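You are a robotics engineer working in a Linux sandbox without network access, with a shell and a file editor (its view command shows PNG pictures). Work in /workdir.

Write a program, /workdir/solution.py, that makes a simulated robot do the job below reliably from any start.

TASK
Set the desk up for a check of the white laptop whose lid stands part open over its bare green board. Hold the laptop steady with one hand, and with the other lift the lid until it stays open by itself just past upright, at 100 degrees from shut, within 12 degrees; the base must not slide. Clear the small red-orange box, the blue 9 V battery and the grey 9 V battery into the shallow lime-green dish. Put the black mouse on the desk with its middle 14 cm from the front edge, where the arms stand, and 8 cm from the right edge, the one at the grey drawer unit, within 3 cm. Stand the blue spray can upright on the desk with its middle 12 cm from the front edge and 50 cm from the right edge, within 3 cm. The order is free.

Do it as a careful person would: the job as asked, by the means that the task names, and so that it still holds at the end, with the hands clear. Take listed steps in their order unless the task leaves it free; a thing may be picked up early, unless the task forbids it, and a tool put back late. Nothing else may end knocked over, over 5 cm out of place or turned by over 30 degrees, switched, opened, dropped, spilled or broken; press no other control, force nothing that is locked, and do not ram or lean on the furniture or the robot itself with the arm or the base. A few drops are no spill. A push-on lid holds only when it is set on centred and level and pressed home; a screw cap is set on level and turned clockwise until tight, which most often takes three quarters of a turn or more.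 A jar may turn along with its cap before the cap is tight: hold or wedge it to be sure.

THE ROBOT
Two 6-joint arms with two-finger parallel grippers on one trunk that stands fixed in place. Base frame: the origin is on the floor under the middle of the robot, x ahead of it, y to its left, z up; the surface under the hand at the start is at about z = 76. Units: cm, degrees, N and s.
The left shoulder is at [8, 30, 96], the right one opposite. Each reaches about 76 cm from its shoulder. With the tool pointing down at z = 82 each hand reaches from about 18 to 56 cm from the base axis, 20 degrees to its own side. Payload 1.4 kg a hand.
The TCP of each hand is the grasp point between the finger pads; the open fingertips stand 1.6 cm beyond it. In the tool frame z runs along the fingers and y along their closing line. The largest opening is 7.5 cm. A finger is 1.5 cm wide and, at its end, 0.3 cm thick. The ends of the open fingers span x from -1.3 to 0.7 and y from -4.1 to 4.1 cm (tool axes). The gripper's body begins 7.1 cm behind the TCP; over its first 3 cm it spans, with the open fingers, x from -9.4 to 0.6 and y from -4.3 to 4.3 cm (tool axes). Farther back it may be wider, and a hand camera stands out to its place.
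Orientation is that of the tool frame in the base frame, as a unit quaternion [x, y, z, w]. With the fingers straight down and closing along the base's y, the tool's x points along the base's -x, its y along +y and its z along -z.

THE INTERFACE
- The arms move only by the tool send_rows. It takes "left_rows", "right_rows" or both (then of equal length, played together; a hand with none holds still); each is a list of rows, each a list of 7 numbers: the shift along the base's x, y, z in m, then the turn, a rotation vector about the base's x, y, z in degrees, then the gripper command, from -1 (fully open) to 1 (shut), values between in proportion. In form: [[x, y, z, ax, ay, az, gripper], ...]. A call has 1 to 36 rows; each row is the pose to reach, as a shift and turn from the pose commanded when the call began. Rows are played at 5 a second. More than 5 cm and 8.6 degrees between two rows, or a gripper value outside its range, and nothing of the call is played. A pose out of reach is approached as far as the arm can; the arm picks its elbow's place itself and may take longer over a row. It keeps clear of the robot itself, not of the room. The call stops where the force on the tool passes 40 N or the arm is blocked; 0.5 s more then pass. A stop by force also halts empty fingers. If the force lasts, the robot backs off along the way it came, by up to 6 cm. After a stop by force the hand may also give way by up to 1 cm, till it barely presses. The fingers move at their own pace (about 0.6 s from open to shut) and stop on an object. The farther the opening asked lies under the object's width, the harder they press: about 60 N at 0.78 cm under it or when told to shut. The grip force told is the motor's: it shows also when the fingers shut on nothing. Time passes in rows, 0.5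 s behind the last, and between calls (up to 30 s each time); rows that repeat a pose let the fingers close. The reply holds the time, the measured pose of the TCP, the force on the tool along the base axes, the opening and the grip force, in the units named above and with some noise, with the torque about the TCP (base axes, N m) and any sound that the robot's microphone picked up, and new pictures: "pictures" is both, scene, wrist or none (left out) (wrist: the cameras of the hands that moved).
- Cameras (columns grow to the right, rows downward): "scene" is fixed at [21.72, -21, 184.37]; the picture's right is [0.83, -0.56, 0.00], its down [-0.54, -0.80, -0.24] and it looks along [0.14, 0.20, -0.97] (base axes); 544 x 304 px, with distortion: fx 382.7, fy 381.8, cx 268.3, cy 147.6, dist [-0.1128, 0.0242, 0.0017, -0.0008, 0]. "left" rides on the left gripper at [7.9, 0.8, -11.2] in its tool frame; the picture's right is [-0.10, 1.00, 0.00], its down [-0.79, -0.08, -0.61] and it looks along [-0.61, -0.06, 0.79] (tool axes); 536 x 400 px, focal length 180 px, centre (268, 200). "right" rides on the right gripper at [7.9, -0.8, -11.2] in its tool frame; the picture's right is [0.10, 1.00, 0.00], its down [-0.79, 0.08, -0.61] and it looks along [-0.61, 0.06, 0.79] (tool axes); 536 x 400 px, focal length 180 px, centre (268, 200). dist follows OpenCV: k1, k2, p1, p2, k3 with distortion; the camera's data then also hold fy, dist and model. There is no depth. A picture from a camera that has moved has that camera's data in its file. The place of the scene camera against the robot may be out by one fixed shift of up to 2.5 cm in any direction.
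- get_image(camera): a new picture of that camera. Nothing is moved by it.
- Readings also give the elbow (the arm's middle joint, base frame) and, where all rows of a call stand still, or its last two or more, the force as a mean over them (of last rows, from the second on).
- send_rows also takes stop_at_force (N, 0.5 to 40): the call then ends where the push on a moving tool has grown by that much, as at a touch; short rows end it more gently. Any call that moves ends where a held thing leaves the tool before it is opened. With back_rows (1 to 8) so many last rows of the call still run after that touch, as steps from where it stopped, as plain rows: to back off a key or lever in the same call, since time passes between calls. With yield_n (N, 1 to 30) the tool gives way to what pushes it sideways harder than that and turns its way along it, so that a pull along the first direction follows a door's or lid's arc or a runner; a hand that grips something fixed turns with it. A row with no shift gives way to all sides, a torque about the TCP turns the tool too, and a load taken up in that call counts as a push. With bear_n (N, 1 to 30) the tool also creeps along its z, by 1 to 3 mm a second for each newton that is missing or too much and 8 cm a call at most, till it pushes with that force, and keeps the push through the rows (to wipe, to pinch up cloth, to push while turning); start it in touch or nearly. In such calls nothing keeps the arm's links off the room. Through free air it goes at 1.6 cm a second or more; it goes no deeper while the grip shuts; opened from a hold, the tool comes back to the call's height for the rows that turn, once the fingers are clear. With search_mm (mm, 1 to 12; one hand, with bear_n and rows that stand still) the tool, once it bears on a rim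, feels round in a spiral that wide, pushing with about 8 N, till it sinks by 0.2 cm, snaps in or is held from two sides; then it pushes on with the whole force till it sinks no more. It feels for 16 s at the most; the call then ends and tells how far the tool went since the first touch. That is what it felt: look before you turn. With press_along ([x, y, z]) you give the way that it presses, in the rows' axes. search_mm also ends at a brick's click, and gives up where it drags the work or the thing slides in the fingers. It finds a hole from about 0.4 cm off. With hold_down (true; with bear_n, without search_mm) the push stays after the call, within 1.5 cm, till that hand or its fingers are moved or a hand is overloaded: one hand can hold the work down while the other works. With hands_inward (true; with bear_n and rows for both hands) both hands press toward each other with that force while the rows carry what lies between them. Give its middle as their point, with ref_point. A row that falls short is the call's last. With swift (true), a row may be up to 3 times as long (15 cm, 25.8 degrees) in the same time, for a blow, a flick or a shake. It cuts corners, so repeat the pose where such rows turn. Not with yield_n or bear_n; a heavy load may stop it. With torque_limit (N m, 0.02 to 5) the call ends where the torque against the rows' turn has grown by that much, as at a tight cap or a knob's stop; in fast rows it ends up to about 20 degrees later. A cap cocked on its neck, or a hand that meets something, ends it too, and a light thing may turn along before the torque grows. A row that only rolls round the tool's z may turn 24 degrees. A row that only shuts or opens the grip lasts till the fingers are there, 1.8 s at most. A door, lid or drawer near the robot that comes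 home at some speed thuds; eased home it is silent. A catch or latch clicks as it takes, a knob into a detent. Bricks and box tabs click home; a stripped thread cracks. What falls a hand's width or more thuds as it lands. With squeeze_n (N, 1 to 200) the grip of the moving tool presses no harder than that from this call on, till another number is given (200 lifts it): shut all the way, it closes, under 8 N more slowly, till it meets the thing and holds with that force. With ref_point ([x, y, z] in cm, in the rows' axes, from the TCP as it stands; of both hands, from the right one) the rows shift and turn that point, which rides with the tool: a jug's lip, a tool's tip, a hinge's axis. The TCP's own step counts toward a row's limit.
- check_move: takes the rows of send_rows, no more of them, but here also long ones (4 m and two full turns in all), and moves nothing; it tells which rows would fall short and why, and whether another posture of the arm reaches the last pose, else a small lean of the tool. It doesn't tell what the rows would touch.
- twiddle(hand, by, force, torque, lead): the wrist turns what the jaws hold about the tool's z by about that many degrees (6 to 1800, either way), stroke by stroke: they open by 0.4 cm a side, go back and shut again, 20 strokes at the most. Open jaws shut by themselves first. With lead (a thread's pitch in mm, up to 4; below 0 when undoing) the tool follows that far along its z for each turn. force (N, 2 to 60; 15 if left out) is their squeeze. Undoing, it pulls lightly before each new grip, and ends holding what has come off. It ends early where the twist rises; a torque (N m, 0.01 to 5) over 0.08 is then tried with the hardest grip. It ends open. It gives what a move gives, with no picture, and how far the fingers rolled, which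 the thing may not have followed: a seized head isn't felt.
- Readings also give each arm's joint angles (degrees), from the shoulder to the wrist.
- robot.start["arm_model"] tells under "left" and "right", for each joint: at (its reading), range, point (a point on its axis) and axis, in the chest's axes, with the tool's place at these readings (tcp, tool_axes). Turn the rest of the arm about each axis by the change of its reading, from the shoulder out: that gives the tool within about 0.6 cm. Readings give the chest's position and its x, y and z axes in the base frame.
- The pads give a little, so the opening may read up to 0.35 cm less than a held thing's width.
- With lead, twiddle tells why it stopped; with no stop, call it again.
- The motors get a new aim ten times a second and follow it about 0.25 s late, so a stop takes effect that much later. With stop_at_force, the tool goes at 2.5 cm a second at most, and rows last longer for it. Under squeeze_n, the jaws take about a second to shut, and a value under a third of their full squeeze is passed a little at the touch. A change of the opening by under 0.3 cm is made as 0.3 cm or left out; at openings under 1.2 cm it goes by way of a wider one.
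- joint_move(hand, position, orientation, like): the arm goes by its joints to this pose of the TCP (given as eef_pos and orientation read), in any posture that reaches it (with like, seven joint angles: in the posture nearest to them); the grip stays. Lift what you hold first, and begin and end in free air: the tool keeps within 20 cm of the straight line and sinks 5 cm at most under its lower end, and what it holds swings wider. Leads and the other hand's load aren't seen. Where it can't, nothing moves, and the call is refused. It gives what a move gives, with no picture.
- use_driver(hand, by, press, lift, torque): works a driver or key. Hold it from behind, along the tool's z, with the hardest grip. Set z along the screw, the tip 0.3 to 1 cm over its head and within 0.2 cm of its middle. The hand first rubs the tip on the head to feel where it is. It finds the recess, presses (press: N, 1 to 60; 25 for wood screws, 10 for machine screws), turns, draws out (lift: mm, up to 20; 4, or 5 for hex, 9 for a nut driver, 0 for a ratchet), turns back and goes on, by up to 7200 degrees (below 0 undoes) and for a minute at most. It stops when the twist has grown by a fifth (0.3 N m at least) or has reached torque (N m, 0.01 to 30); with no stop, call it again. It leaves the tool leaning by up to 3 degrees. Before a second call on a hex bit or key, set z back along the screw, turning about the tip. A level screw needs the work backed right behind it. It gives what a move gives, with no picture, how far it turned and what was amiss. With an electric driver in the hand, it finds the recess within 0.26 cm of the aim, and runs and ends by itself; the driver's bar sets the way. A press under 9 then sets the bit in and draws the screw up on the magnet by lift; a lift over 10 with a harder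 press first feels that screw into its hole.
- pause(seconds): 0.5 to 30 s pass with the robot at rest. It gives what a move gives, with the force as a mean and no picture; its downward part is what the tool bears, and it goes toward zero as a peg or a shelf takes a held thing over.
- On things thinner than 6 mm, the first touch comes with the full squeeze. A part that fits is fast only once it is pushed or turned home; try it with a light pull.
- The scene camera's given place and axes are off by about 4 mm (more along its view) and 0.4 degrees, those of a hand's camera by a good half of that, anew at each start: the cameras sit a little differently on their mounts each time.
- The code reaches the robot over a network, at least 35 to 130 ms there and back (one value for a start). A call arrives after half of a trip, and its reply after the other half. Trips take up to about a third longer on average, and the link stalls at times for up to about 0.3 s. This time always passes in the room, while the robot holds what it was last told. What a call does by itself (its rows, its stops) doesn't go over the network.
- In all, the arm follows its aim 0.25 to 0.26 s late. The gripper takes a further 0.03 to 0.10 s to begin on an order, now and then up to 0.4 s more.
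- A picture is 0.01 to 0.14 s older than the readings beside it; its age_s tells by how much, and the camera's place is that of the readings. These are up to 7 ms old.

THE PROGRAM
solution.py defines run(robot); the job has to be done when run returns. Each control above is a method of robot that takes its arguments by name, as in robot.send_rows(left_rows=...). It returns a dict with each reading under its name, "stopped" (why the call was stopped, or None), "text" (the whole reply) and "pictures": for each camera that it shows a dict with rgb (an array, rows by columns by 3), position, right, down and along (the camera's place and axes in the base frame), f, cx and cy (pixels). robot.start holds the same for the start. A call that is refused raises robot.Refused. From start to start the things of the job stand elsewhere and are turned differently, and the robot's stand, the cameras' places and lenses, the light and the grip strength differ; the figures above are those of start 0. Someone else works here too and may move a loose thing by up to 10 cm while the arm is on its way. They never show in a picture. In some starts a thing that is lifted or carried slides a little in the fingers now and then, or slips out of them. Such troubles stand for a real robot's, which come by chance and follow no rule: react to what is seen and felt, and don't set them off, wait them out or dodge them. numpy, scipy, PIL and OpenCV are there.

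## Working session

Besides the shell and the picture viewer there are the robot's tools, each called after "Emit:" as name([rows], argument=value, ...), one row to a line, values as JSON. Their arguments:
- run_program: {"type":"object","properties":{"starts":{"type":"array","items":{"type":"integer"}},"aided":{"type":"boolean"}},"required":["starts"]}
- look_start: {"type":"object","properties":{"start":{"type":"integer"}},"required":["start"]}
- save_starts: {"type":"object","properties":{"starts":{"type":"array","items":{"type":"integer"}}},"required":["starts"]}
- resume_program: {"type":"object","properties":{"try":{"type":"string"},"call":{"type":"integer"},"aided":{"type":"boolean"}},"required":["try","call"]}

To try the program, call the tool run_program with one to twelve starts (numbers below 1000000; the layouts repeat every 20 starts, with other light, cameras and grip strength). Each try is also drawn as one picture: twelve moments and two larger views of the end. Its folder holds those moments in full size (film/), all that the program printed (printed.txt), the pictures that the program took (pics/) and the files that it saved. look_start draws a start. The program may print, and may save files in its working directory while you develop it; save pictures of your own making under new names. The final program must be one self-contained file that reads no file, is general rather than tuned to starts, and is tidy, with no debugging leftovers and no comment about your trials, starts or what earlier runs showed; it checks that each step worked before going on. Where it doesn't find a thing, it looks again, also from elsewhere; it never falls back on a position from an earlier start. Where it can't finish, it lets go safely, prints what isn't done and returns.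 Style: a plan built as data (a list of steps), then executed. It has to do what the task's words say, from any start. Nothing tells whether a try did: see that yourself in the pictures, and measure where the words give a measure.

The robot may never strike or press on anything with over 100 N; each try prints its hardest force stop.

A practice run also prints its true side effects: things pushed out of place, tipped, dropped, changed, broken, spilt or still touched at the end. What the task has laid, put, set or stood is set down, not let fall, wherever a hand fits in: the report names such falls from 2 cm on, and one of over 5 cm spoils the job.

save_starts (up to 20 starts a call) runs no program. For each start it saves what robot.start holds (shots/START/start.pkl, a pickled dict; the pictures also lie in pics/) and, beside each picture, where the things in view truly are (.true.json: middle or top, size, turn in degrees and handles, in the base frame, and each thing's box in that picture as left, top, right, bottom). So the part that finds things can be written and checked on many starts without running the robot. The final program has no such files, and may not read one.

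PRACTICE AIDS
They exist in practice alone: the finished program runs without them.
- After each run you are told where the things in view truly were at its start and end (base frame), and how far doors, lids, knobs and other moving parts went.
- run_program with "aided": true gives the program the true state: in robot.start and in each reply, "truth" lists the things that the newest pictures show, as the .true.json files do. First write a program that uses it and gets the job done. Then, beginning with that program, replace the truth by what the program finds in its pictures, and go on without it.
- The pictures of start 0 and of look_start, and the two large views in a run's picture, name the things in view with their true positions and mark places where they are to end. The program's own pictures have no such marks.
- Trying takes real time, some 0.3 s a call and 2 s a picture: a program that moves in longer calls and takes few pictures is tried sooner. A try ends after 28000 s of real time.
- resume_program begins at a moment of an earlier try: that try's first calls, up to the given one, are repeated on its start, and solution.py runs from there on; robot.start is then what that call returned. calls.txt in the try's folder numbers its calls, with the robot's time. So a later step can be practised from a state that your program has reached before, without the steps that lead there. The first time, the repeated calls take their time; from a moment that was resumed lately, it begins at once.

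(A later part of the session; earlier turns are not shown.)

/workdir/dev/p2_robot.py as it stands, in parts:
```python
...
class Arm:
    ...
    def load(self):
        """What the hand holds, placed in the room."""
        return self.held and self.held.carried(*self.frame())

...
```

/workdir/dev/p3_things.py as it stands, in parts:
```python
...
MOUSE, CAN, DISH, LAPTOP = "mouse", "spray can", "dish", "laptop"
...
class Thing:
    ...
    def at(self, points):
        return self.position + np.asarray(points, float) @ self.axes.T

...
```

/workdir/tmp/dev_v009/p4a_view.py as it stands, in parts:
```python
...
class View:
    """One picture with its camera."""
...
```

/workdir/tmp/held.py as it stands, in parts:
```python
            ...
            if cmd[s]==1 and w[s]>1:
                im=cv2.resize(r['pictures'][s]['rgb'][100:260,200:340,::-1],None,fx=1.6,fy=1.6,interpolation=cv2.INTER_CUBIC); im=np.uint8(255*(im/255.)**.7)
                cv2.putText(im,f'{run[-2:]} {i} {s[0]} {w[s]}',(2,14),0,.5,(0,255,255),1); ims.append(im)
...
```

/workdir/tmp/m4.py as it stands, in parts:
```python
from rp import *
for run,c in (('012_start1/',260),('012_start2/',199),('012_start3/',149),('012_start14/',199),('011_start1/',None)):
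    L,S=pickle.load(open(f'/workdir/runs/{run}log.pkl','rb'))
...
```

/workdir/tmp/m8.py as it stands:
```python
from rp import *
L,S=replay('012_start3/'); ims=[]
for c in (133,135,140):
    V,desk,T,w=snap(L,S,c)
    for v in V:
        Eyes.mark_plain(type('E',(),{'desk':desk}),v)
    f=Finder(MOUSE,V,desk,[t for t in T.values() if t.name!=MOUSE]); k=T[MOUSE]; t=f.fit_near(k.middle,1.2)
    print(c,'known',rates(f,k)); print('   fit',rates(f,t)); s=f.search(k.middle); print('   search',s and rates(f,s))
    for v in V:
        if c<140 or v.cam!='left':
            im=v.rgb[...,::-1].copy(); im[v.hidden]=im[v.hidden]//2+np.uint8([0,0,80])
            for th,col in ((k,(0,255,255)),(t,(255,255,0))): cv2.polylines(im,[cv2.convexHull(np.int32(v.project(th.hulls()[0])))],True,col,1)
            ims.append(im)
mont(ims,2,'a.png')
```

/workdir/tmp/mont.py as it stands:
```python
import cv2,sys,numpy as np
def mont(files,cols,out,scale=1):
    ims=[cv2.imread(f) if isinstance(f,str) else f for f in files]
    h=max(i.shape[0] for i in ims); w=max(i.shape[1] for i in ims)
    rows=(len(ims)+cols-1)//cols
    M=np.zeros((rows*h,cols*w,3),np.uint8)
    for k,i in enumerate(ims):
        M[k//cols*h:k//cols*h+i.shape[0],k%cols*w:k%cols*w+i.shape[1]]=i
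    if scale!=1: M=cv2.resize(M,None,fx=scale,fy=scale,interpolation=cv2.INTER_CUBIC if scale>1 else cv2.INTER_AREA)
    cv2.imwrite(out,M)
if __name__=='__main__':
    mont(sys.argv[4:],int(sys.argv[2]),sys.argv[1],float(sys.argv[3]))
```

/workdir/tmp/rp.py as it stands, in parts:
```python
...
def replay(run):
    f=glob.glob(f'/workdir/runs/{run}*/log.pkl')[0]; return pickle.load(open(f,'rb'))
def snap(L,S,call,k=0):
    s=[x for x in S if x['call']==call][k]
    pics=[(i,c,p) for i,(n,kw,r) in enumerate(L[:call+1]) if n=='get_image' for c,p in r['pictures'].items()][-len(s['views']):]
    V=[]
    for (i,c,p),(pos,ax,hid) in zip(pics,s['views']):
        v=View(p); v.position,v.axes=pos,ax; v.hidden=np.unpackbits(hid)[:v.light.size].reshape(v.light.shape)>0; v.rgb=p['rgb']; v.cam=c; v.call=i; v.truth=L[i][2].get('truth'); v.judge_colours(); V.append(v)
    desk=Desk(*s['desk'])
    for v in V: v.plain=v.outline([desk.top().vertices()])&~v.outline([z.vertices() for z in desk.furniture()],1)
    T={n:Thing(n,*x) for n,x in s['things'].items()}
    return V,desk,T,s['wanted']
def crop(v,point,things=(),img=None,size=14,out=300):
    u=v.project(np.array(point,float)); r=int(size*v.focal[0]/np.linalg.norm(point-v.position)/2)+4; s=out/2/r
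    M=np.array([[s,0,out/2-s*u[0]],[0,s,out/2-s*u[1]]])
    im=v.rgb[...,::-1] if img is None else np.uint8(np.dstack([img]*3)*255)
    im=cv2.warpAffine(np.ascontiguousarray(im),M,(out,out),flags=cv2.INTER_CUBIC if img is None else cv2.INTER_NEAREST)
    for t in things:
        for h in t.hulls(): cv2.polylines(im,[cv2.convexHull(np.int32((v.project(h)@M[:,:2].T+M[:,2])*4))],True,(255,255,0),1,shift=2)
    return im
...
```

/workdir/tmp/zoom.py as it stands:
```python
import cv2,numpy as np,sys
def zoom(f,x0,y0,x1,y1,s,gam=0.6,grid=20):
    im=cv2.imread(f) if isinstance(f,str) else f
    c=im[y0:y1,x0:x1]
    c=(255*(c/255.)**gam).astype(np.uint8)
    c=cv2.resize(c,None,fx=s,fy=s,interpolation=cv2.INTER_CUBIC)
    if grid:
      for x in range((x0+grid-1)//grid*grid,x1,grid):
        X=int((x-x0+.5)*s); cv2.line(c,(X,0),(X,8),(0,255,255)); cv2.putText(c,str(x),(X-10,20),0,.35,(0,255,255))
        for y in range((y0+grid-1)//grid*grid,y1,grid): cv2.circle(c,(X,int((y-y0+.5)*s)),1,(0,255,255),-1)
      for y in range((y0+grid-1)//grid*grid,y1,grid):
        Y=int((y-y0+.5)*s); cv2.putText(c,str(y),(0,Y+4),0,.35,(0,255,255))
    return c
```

View /workdir/tmp/a.png

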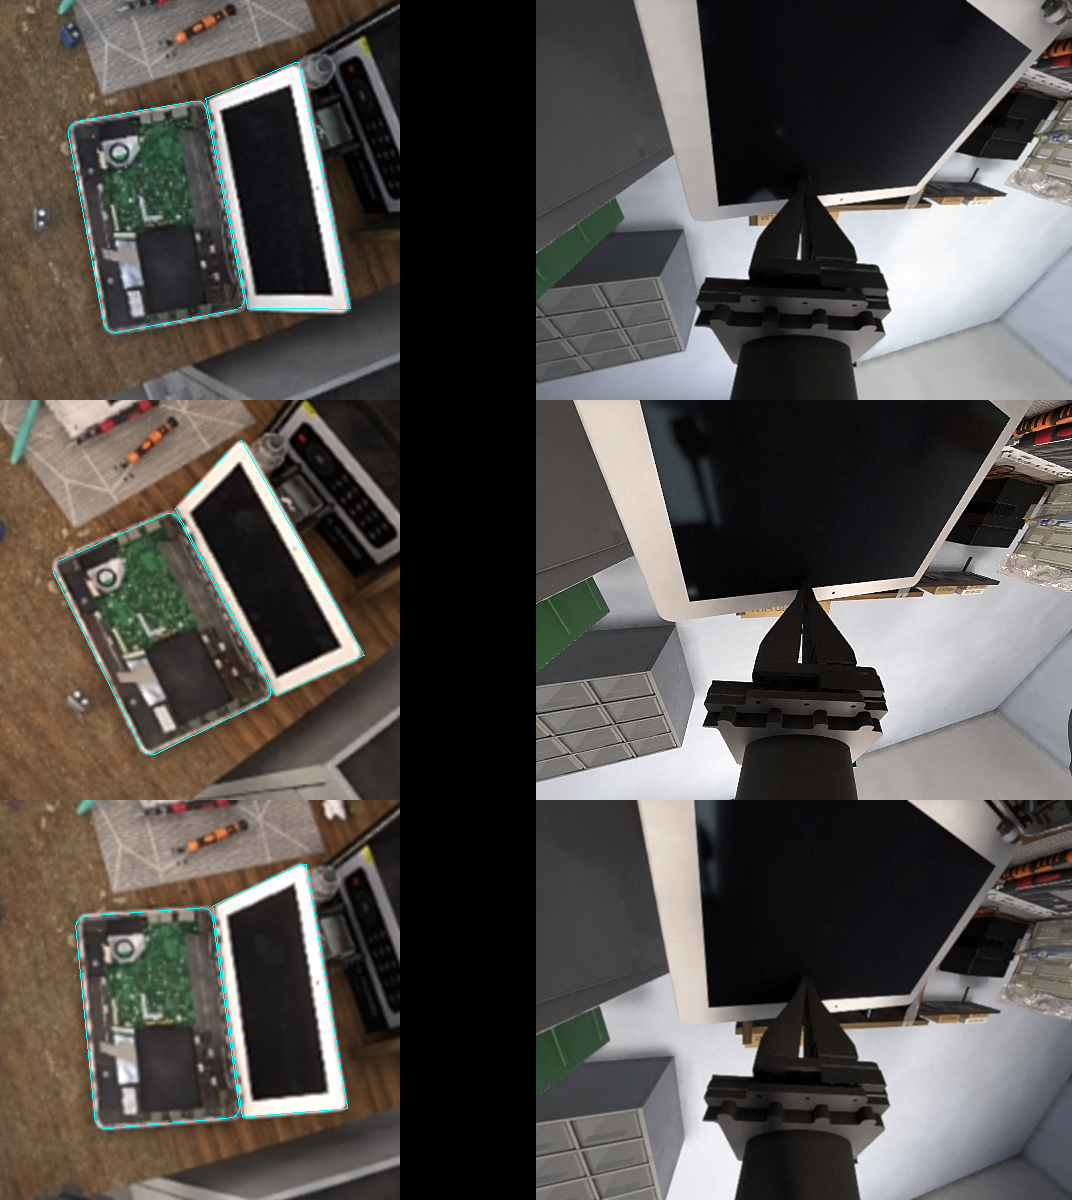

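```bash
cd /workdir/tmp; sed -i "s#f=glob.glob(f'/workdir/runs/{run}\*/log.pkl')\[0\]#f=sorted(glob.glob(f'/workdir/runs/{run.rstrip(\"/\")}*/log.pkl'),key=len)[0]#; s#v.plain=v.outline(\[desk.top().vertices()\])&~v.outline(\[z.vertices() for z in desk.furniture()\],1)#Eyes.mark_plain(type('E',(),{'desk':desk}),v)#" rp.py; rm a.png; python3 m8.py
```

```text
133 known mid [ 19.04 -11.67  77.5 ] yaw -71 up True rate [0.81 1.  ] body 0.98 apart 0.74 mark 0.94
   fit mid [ 19.24 -11.72  77.5 ] yaw -70 up True rate [0.85 1.  ] body 0.97 apart 0.79 mark 0.92
   search mid [ 19.26 -11.74  77.5 ] yaw -66 up True rate [0.86 1.  ] body 0.96 apart 0.80 mark 0.91
135 known mid [ 19.24 -11.72  77.5 ] yaw -70 up True rate [0.72 0.  ] body 0.00 apart 0.81 mark 0.00
   fit mid [ 15.74 -11.62  77.5 ] yaw -10 up True rate [0.   0.69] body 1.00 apart 0.41 mark 1.00
   search mid [ 23.72 -19.6   77.5 ] yaw -75 up True rate [0.86 1.  ] body 0.96 apart 0.84 mark 0.86
140 known mid [ 15.74 -11.62  77.5 ] yaw -10 up True rate [0.33 0.  ] body 0.00 apart 0.70 mark 0.00
   fit mid [ 13.94 -11.77  77.5 ] yaw -4 up True rate [0.   0.61] body 1.00 apart 0.37 mark 1.00
   search mid [ 23.79 -19.43  77.5 ] yaw -64 up True rate [1.   0.91] body 0.86 apart 0.98 mark 0.77
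```

```bash
cd /workdir; grep -v "look 1   \|align" runs/012_start1/debug.txt | cut -c1-250 | sed -n 1,150p
```

```text
desk Desk(corner=array([ 25.25, -30.  ,  76.  ]), yaw=np.float64(0.0)) shift [-0.15 -1.87 -0.  ] [(array([-0.38,  0.26,  0.54]), array([-4.38,  0.33,  0.02])), (array([0.5 , 0.04, 0.14]), array([2.51, 3.36, 0.06]))]
[  5 t=  9.6] look 3  | lapt 61.7,-10.1 -10 lid 54 (e -0.0,-0.8 0) | dish 35.0,-0.2 76 (e 0.2,-1.0 0) | spra 52.4,27.0 171 (e -0.4,-0.8 21) | mous 29.9,-20.1 15 (e 0.2,-1.2 6) | red- 36.6,12.8 53 (e 0.0,-1.0 8) | blue 59.1,16.1 -86 (e -0.2,-0.9 -5) |
[  5 t=  9.6]   grip left [ 36.4  13.   78.  -37.5  10.    0. ] open 5.8 merit 5.6 2.5s
Step: put the red-orange box into the dish
[  5 t=  9.6]   grip left [ 36.4  13.   78.  -37.5  10.    0. ] open 5.8 merit 5.6 2.1s
[  7 t= 17.4] look 1  | red- 36.6,12.8 40 (e 0.0,-1.0 -5)  0.1s
[  7 t= 17.4]   grip left [ 36.4  13.1  78.  -50.   10.    0. ] open 5.8 merit 5.7 0.5s
[  9 t= 20.3] look 1  | red- 36.6,12.8 50 (e 0.0,-1.0 5)  0.1s
[  9 t= 20.3]   grip left [ 36.4  13.   78.  -40.   10.    0. ] open 5.8 merit 6.1 0.4s
[ 11 t= 24.1]   lower left [ 36.4  13.   78.  -40.   10.    0. ] from [-0.01  0.16] miss [ 0.08 -0.02 -0.05  0.07  0.57  0.26] calls 1 F [0.4 0.7 1.8]
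[ 12 t= 27.0]   jaws left 0 -> 2.33
[ 13 t= 27.0]   load red- shift [ 0.08 -0.06  0.  ] model-true [ 0.1 -0.8  0. ] bottom 0.0 w 2.33
[ 15 t= 28.9]   load red- shift [0. 0. 0.] model-true [ 0.2 -0.8  0. ] bottom 3.3 w 2.33
[ 17 t= 31.1]   load red- shift [0.  0.  0.3] model-true [ 0.2 -0.8  0. ] bottom 3.6 w 2.33
[ 17 t= 31.1] look 1  | dish 34.8,-0.5 76 (e -0.0,-1.3 0) MISSING {'blue battery'} 0.1s
[ 18 t= 31.1] look 2  MISSING {'blue battery'} 0.5s
[ 20 t= 33.8]   load red- shift [0. 0. 0.] model-true [ 0.3 -0.9  0. ] bottom 3.7 w 2.33
[ 20 t= 33.8] look 1  | dish 34.8,-0.4 78 (e -0.0,-1.2 2)  0.1s
[ 22 t= 35.9]   load red- shift [0.  0.  0.2] model-true [ 0.3 -1.   0. ] bottom 3.7 w 2.33
[ 22 t= 35.9] look 1  | dish 34.9,-0.3 78 (e 0.1,-1.1 2)  0.1s
[ 24 t= 39.5]   lower left [ 35.8   3.7  78.1 -99.7  10.4   0.3] from [ 0.13 -0.13] miss [-0.11  0.03  0.2  -0.02  0.18 -0.15] calls 1 F [-0.8 -0.1  3.1]
[ 25 t= 41.5]   jaws left 5.7 -> 5.73
[ 31 t= 49.0] look 3  | lapt 61.7,-10.1 -10 lid 54 (e 0.0,-0.8 0) | dish 34.2,-0.2 76 (e 0.1,-1.1 -1) | spra 52.4,27.0 171 (e -0.4,-0.8 21) | mous 29.9,-20.1 12 (e 0.2,-1.2 4) | blue 59.1,16.1 -85 (e -0.2,-0.9 -4) | grey 47.2,-5.3 75 (e 0.2,-1.0 9) |
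[ 31 t= 49.0]   grip left [58.6 16.  79.9  5.  30.   0. ] open 4.8 merit 1.2 0.6s
[ 31 t= 49.0]   grip right [47.1 -5.7 78.7 75.  10.   0. ] open 5.2 merit 5.6 1.7s
Step: put the grey battery into the dish
[ 31 t= 49.0]   grip right [47.1 -5.7 78.7 75.  10.   0. ] open 5.2 merit 5.6 1.8s
[ 33 t= 57.8] look 1  | grey 47.1,-5.5 65 (e 0.1,-1.2 -1)  0.1s
[ 33 t= 57.8]   grip right [46.9 -5.8 78.7 65.  10.   0. ] open 5.2 merit 5.7 0.6s
[ 35 t= 60.5] look 1  | grey 47.1,-5.5 65 (e 0.1,-1.2 -1)  0.1s
[ 35 t= 60.5]   grip right [47.  -5.8 78.7 65.  10.   0. ] open 5.2 merit 6.6 0.6s
[ 37 t= 64.8]   lower right [47.  -5.8 78.7 65.  10.   0. ] from [-0.16  0.04] miss [-0.12 -0.1  -0.22  0.07 -0.31 -0.09] calls 1 F [-1.9 -0.8  2.2]
[ 38 t= 67.6]   jaws right 0 -> 1.69
[ 39 t= 67.6]   load grey shift [ 0.08  0.18 -0.  ] model-true [ 0.  -1.1  0. ] bottom 0.0 w 1.69
[ 42 t= 70.6]   load grey shift [0. 0. 0.] model-true [ 0.1 -1.   0. ] bottom 3.6 w 1.69
[ 44 t= 72.8]   load grey shift [0. 0. 0.] model-true [ 0.2 -0.9 -0.1] bottom 3.6 w 1.69
[ 44 t= 72.8] look 1  | dish 34.1,-0.1 78 (e 0.0,-1.0 0)  0.1s
[ 46 t= 74.8]   load grey shift [0. 0. 0.] model-true [-0.  -1.   0.1] bottom 3.9 w 1.69
[ 46 t= 74.8] look 1  | dish 34.1,-0.0 -101 (e -0.0,-0.9 2)  0.1s
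[ 48 t= 76.6]   load grey shift [-0.  -0.  -0.1] model-true [ 0.1 -1.1  0. ] bottom 3.9 w 1.69
[ 48 t= 76.6] look 1  | dish 34.0,0.0 80 (e -0.1,-0.9 3)  0.1s
[ 50 t= 78.4]   load grey shift [-0.  -0.  -0.1] model-true [-0.1 -1.   0.1] bottom 3.8 w 1.69
[ 50 t= 78.4] look 1  | dish 34.3,0.0 78 (e 0.2,-0.9 0)  0.1s
[ 53 t= 82.9]   lower right [33.3 -4.4 78.4 80.3  9.5  0. ] from [0.11 0.08] miss [-0.06  0.15  0.24  0.06  0.13 -0.17] calls 1 F [-1.6 -2.4  4.1]
[ 54 t= 84.9]   jaws right 5.1 -> 5.09
[ 60 t= 92.3] look 3  | lapt 61.7,-10.1 -10 lid 54 (e -0.0,-0.8 0) | dish 34.3,-0.1 78 (e 0.2,-1.0 0) | spra 52.5,27.0 171 (e -0.3,-0.8 21) | mous 29.9,-20.1 11 (e 0.2,-1.2 2) | blue 59.1,16.1 -82 (e -0.2,-0.9 -2) | red- 34.8,3.3 -12 (e 0.2,-1.1 -4) 
[ 60 t= 92.3]   grip left [58.6 16.  79.9  7.5 30.   0. ] open 6.0 merit 1.7 0.3s
[ 60 t= 92.3]   grip right [ 30.  -20.5  78.  101.2  10.    0. ] open 7.5 merit 5.3 1.1s
Step: stand the mouse 14 cm from the front and 8 cm from the right
[ 60 t= 92.3]   grip right [ 30.  -20.5  78.  101.2  10.    0. ] open 7.5 merit 5.3 1.0s
[ 62 t= 99.4] look 1  | mous 29.8,-20.1 7 (e 0.1,-1.2 -2)  0.1s
[ 62 t= 99.4]   grip right [ 29.9 -20.5  78.   97.5  10.    0. ] open 7.5 merit 5.7 0.6s
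[ 64 t=102.4] look 1  | mous 29.8,-20.2 6 (e 0.1,-1.3 -3)  0.1s
[ 64 t=102.4]   grip right [ 29.9 -20.5  78.   96.2  10.    0. ] open 7.5 merit 6.4 0.5s
[ 66 t=106.4]   lower right [ 29.9 -20.5  78.   96.2  10.    0. ] from [ 0.11 -0.04] miss [-0.05 -0.01  0.06 -0.3   0.04  0.31] calls 1 F [-0.4  0.4  0.7]
[ 67 t=109.2]   jaws right 0 -> 4.4
[ 68 t=109.2]   load mous shift [ 0.   -0.05 -0.  ] model-true [ 0.1 -1.3  0.1] bottom 0.1 w 4.4
[ 70 t=110.8]   load mous shift [0. 0. 0.] model-true [ 0.1 -1.4  0.1] bottom 1.6 w 4.4
[ 72 t=113.1]   load mous shift [0. 0. 0.] model-true [ 0.1 -1.3  0.1] bottom 1.6 w 4.4
[ 74 t=114.9]   load mous shift [0. 0. 0.] model-true [ 0.1 -1.3  0.1] bottom 1.6 w 4.4
[ 76 t=116.7]   load mous shift [0. 0. 0.] model-true [ 0.1 -1.2 -0.1] bottom 1.3 w 4.4
[ 78 t=119.8]   lower right [ 39.3 -22.3  77.7  95.6   9.6   0.3] from [-0.11 -0.03] miss [ 0.07  0.13  0.24  0.13  0.12 -0.52] calls 1 F [1.4 0.8 0.7]
[ 79 t=121.6]   jaws right 7.5 -> 7.5
[ 85 t=128.9] look 3  | lapt 61.7,-10.0 -10 lid 54 (e -0.0,-0.7 0) | dish 34.3,-0.1 78 (e 0.2,-1.0 0) | spra 52.4,27.0 171 (e -0.4,-0.8 21) | blue 59.1,16.1 -84 (e -0.2,-0.9 -3) | red- 34.8,3.2 -18 (e 0.2,-1.2 -8) | grey 33.4,-3.5 -96 (e 0.0,-1.1 4) 
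[ 85 t=128.9]   grip left [58.6 16.  79.9  6.2 30.   0. ] open 6.0 merit 1.6 0.4s
[ 85 t=128.9]   grip left [ 52.1  27.3  83.7 315.   20.    0. ] open 7.5 merit 4.0 0.8s
Step: stand the spray can 12 cm from the front and 50 cm from the right
[ 85 t=128.9]   grip left [ 52.1  27.3  83.7 315.   20.    0. ] open 7.5 merit 4.0 0.7s
[ 87 t=134.8] look 1  | spra 52.6,27.0 171 (e -0.2,-0.8 21)  0.1s
[ 87 t=134.8]   grip left [ 52.3  27.3  83.7 315.   20.    0. ] open 7.5 merit 4.7 0.6s
[ 89 t=139.9]   lower left [ 52.3  27.3  83.7 315.   20.    0. ] from [ 0.04 -0.06] miss [-0.    0.02 -0.14  0.04  0.12 -0.07] calls 1 F [-1.9 -0.1  0.6]
[ 90 t=142.8]   jaws left 0 -> 4.51
[ 91 t=142.8]   load spra shift [-0.42  0.42 -0.  ] model-true [ 0.2 -0.6  0. ] bottom 0.0 w 4.51
[ 94 t=145.6]   load spra shift [0.  0.  0.6] model-true [-0.3 -0.4  0. ] bottom 1.7 w 4.51
[ 96 t=147.0]   load spra shift [0.  0.  0.1] model-true [-0.2 -0.4  0.6] bottom 1.8 w 4.51
Trouble: there is no room to set the spray can down
Trouble: there is no room to set the spray can down
[ 98 t=151.1]   jaws left 6.9 -> 6.91
[104 t=157.0] look 3  | lapt 61.7,-10.0 -10 lid 54 (e 0.0,-0.7 0) | dish 34.3,-0.1 78 (e 0.2,-1.0 0) | blue 59.1,16.1 -79 (e -0.2,-0.9 2) | red- 34.7,3.3 -2 (e 0.1,-1.1 6) | grey 33.4,-3.4 -98 (e 0.0,-1.0 2) | mous 39.5,-21.8 12 (e 0.3,-1.1 4) | spra
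[104 t=157.0]   grip left [58.6 16.  79.9 11.2 30.   0. ] open 6.0 merit 1.9 0.3s
[104 t=157.0]   grip left [ 51.7  26.9  83.7 315.   20.    0. ] open 7.5 merit 4.0 0.6s
Step: stand the spray can 12 cm from the front and 50 cm from the right
[104 t=157.0]   grip left [ 51.7  26.9  83.7 315.   20.    0. ] open 7.5 merit 4.0 0.7s
[106 t=162.7] look 1  | spra 52.2,26.7 171 (e -0.1,-0.7 21)  0.1s
[106 t=162.7]   grip left [ 51.9  26.9  83.7 315.   20.    0. ] open 7.5 merit 4.6 0.6s
[109 t=168.9]   lower left [ 51.9  26.9  83.7 315.   20.    0. ] from [ 0.2  -0.01] miss [ 0.02 -0.01 -0.06 -0.03 -0.08 -0.19] calls 2 F [ 3.1 -0.2 -0.5]
[110 t=171.6]   jaws left 0 -> 4.52
[111 t=171.6]   load spra shift [-0.25  0.25 -0.  ] model-true [ 0.2 -0.7 -0. ] bottom -0.0 w 4.52
[114 t=174.2]   load spra shift [0.  0.  0.7] model-true [-0.1 -0.4 -0. ] bottom 1.6 w 4.52
[116 t=175.7]   load spra shift [0. 0. 0.] model-true [-0.1 -0.4  0.7] bottom 2.0 w 4.52
Trouble: there is no room to set the spray can down
Trouble: there is no room to set the spray can down
[118 t=180.0]   jaws left 6.9 -> 6.92
[124 t=186.0] look 3  | lapt 61.7,-10.0 -10 lid 54 (e -0.0,-0.7 0) | dish 34.3,-0.1 78 (e 0.2,-1.0 0) | blue 59.1,16.0 -76 (e -0.2,-1.0 5) | red- 34.7,3.3 -1 (e 0.1,-1.1 8) | grey 33.4,-3.4 -95 (e 0.0,-1.0 5) | mous 39.5,-21.8 10 (e 0.3,-1.1 1) | spr
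[124 t=186.0]   grip left [58.6 15.8 79.9 13.8 30.   0. ] open 6.0 merit 2.1 0.3s
[124 t=186.0]   grip left [ 51.6  26.7  83.7 315.   20.    0. ] open 7.5 merit 4.0 0.5s
Step: stand the spray can 12 cm from the front and 50 cm from the right
[124 t=186.0]   grip left [ 51.6  26.7  83.7 315.   20.    0. ] open 7.5 merit 4.0 0.6s
[126 t=191.8] look 1  | spra 52.0,26.4 168 (e -0.1,-0.8 19)  0.1s
[126 t=191.8]   grip left [ 51.7  26.7  83.7 315.   20.    0. ] open 7.5 merit 4.9 0.5s
[128 t=196.7]   lower left [ 51.7  26.7  83.7 315.   20.    0. ] from [ 0.09 -0.01] miss [-0.07  0.01 -0.1  -0.02 -0.06  0.03] calls 1 F [-0.6 -0.4  1.6]
[129 t=199.6]   jaws left 0 -> 4.5
[130 t=199.6]   load spra shift [-0.39  0.39 -0.  ] model-true [ 0.1 -0.7 -0.1] bottom -0.1 w 4.5
[133 t=202.2]   load spra shift [0.  0.  0.8] model-true [-0.3 -0.3 -0. ] bottom 1.7 w 4.5
[135 t=203.7]   load spra shift [0. 0. 0.] model-true [-0.2 -0.3  0.8] bottom 2.0 w 4.5
Trouble: there is no room to set the spray can down
Trouble: there is no room to set the spray can down
[137 t=208.1]   jaws left 6.9 -> 6.9
[143 t=214.2] look 3  | lapt 61.7,-10.1 -10 lid 54 (e -0.0,-0.8 0) | dish 34.3,-0.0 78 (e 0.2,-0.9 0) | blue 59.0,16.0 -76 (e -0.3,-1.0 5) | red- 34.7,3.3 -12 (e 0.1,-1.1 -4) | grey 33.5,-3.4 -95 (e 0.1,-1.0 5) | mous 39.5,-21.8 12 (e 0.3,-1.1 4) | s
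[143 t=214.2]   grip left [58.6 15.9 79.9 13.8 30.   0. ] open 6.0 merit 2.1 0.7s
[143 t=214.2]   grip left [ 51.4  26.5  83.7 315.   20.    0. ] open 7.5 merit 4.0 1.2s
Step: stand the spray can 12 cm from the front and 50 cm from the right
[143 t=214.2]   grip left [ 51.4  26.5  83.7 315.   20.    0. ] open 7.5 merit 4.0 0.9s
[145 t=220.5] look 1  | spra 51.6,26.4 168 (e -0.4,-0.5 21)  0.1s
[145 t=220.5]   grip left [ 51.3  26.7  83.7 315.   20.    0. ] open 7.5 merit 4.7 0.5s
[150 t=229.2]   lower left [ 51.3  26.7  83.7 315.   20.    0. ] from [0.01 0.04] miss [-0.02  0.05  0.    0.07  0.16  0.13] calls 2 F [-0.2 -0.6  1.7]
[151 t=232.0]   jaws left 0 -> 4.51
[152 t=232.0]   load spra shift [-0.18  0.18 -0.  ] model-true [-0.1 -0.5 -0. ] bottom -0.0 w 4.51
[155 t=234.6]   load spra shift [0.  0.  0.8] model-true [-0.3 -0.3  0. ] bottom 1.7 w 4.51
[157 t=236.0]   load spra shift [0. 0. 0.] model-true [-0.3 -0.3  0.8] bottom 1.8 w 4.51
Trouble: there is no room to set the spray can down
Trouble: there is no room to set the spray can down
[159 t=240.4]   jaws left 6.9 -> 6.91
[165 t=246.6] look 3  | lapt 61.6,-10.1 -10 lid 55 (e -0.1,-0.8 0) | dish 34.3,-0.0 78 (e 0.2,-0.9 0) | blue 59.0,16.0 -75 (e -0.3,-1.0 6) | red- 34.7,3.2 -5 (e 0.1,-1.2 4) | grey 33.4,-3.5 -95 (e 0.0,-1.1 5) | mous 39.5,-21.8 9 (e 0.3,-1.1 -0) | spr
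[165 t=246.6]   grip left [58.6 15.9 79.9 15.  30.   0. ] open 6.0 merit 2.1 0.5s
[165 t=246.6]   grip left [ 51.2  26.3  83.7 315.   20.    0. ] open 7.5 merit 4.0 0.9s
Step: stand the spray can 12 cm from the front and 50 cm from the right
[165 t=246.6]   grip left [ 51.2  26.3  83.7 315.   20.    0. ] open 7.5 merit 4.0 0.8s
[167 t=252.8] look 1  | spra 51.6,25.9 165 (e -0.1,-0.8 20)  0.2s
[167 t=252.8]   grip left [ 51.3  26.2  83.7 315.   20.    0. ] open 7.5 merit 4.6 0.9s
[170 t=258.9]   lower left [ 51.3  26.2  83.7 315.   20.    0. ] from [ 0.18 -0.16] miss [-0.19  0.05 -0.33  0.32 -0.47 -0.41] calls 2 F [-2.5  0.5  0.6]
[171 t=262.0]   jaws left 0 -> 4.51
[172 t=262.0]   load spra shift [-0.32  0.32 -0.  ] model-true [ 0.  -0.7 -0.1] bottom -0.1 w 4.51
[175 t=264.8]   load spra shift [0.  0.  0.8] model-true [-0.2 -0.3 -0.1] bottom 1.7 w 4.51
[177 t=266.2]   load spra shift [0. 0. 0.] model-true [-0.2 -0.4  0.8] bottom 2.1 w 4.51
Trouble: there is no room to set the spray can down
Trouble: there is no room to set the spray can down
[179 t=270.6]   jaws left 6.9 -> 6.91
[185 t=276.3] look 3  | lapt 61.6,-10.1 -10 lid 55 (e -0.1,-0.8 0) | dish 34.3,-0.1 78 (e 0.2,-1.0 0) | blue 59.0,16.0 -74 (e -0.3,-1.0 7) | red- 34.7,3.2 0 (e 0.1,-1.2 9) | grey 33.5,-3.4 -95 (e 0.1,-1.0 5) | mous 39.5,-21.9 14 (e 0.3,-1.2 5) | spra
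[185 t=276.3]   grip left [58.6 15.8 79.9 16.2 30.   0. ] open 6.0 merit 2.2 0.3s
[185 t=276.3]   grip left [ 51.4  25.9  83.7 315.   20.    0. ] open 7.5 merit 4.0 0.7s
Step: stand the spray can 12 cm from the front and 50 cm from the right
[185 t=276.3]   grip left [ 51.4  25.9  83.7 315.   20.    0. ] open 7.5 merit 4.0 0.6s
[187 t=282.1] look 1  | spra 51.8,25.8 165 (e -0.1,-0.7 21)  0.1s
[187 t=282.1]   grip left [ 51.5  26.1  83.7 315.   20.    0. ] open 7.5 merit 4.7 0.6s
[189 t=284.2] look 1  | spra 51.9,25.7 165 (e -0.0,-0.8 21)  0.1s
[189 t=284.2]   grip left [ 51.6  26.   83.7 315.   20.    0. ] open 7.5 merit 4.9 0.5s
[191 t=289.2]   lower left [ 51.6  26.   83.7 315.   20.    0. ] from [-0.05  0.05] miss [ 0.06  0.04 -0.21 -0.03  0.03 -0.07] calls 1 F [ 0.4 -0.2  1.5]
[192 t=292.0]   jaws left 0 -> 4.49
[193 t=292.0]   load spra shift [-0.32  0.32 -0.  ] model-true [ 0.  -0.6 -0. ] bottom -0.0 w 4.49
```

```bash
cd /workdir/tmp; cat held.py; cat > m9.py <<'E'
from rp import *
ims=[]
for run,calls in (('012_start1',(91,94)),('012_start2',None),('012_start3',None),('012_start14',None)):
    L,S=replay(run); LD=pickle.load(open(f'/workdir/runs/{run}/loads.pkl','rb'))
    LD=[d for d in LD if d['load'][0]==CAN]; print(run,[(d['call'],d['r'].round(1)[[0,1,2]].tolist()) for d in LD[:9]])
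    for d in LD[:2]:
        p=list(L[d['call']][2]['pictures'].values())[0]; v=View(p); v.position,v.axes=d['view'][:2]; v.rgb=p['rgb']
        t=Thing(*d['load']); v.hidden=np.unpackbits(d['view'][2])[:v.light.size].reshape(v.light.shape)>0
        im=crop(v,t.at([0,0,5]),[t],size=17,out=330); ims.append(im)
mont(ims,4,'a.png')
E
rm a.png; python3 m9.py
```

```text
from rp import *
ims=[]
for run in sys.argv[1:]:
    L,S=replay(run); w={'left':7.5,'right':7.5}; cmd={'left':0,'right':0}
    for i,(n,kw,r) in enumerate(L):
        if n=='send_rows':
            for s in w:
                w[s]=r[s+'_grip_width']
                if s+'_rows' in kw: cmd[s]=kw[s+'_rows'][-1][-1]
        if n=='get_image' and kw['camera']!='scene':
            s=kw['camera']
            if cmd[s]==1 and w[s]>1:
                im=cv2.resize(r['pictures'][s]['rgb'][100:260,200:340,::-1],None,fx=1.6,fy=1.6,interpolation=cv2.INTER_CUBIC); im=np.uint8(255*(im/255.)**.7)
                cv2.putText(im,f'{run[-2:]} {i} {s[0]} {w[s]}',(2,14),0,.5,(0,255,255),1); ims.append(im)
                t=[x for x in r.get('truth',[]) if 'centre' in x and x['centre'][2]>77.3 and x['name'] in('9 V battery','small orange box','wireless mouse','contact cleaner can')]
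                p=r['pictures'][s]; v=View(p); a=Arm(s,L[0][2]); a.read([e for e in L[:i] if e[0]=='send_rows'][-1][2])
                t=sorted(t,key=lambda x:np.linalg.norm(x['centre']-a.read_position))[:1]
                print(run,i,s,w[s],[(x['name'][:8],(x['centre']-a.read_position).round(1)) for x in t])
mont(ims,7,'a.png')
012_start1 [(91, [-0.4, 0.4, -0.0]), (94, [0.0, 0.0, 0.6]), (96, [0.0, 0.0, 0.1]), (111, [-0.2, 0.2, -0.0]), (114, [0.0, 0.0, 0.7]), (116, [0.0, 0.0, 0.0]), (130, [-0.4, 0.4, -0.0]), (133, [0.0, 0.0, 0.8]), (135, [0.0, 0.0, 0.0])]
012_start2 [(162, [0.1, -0.2, 0.0]), (165, [0.0, 0.0, 0.0]), (167, [0.0, 0.0, 0.0]), (169, [-0.0, -0.0, -0.4]), (171, [0.0, 0.0, 0.0]), (173, [-0.0, -0.0, -0.5]), (175, [0.0, 0.0, 0.0])]
012_start3 [(113, [0.1, -0.2, 0.0]), (115, [0.0, 0.0, 0.3]), (117, [-0.0, -0.0, -0.3]), (119, [0.0, 0.0, 0.0]), (121, [-0.0, -0.0, -0.2]), (123, [-0.0, -0.0, -0.2])]
012_start14 [(169, [-0.0, -0.4, 0.0]), (171, [-0.0, -0.0, -0.4]), (173, [-0.0, -0.0, -0.4]), (175, [0.0, 0.0, 0.0]), (177, [-0.0, -0.0, -0.4]), (179, [0.0, 0.0, 0.0]), (181, [-0.0, -0.0, -0.3])]
```

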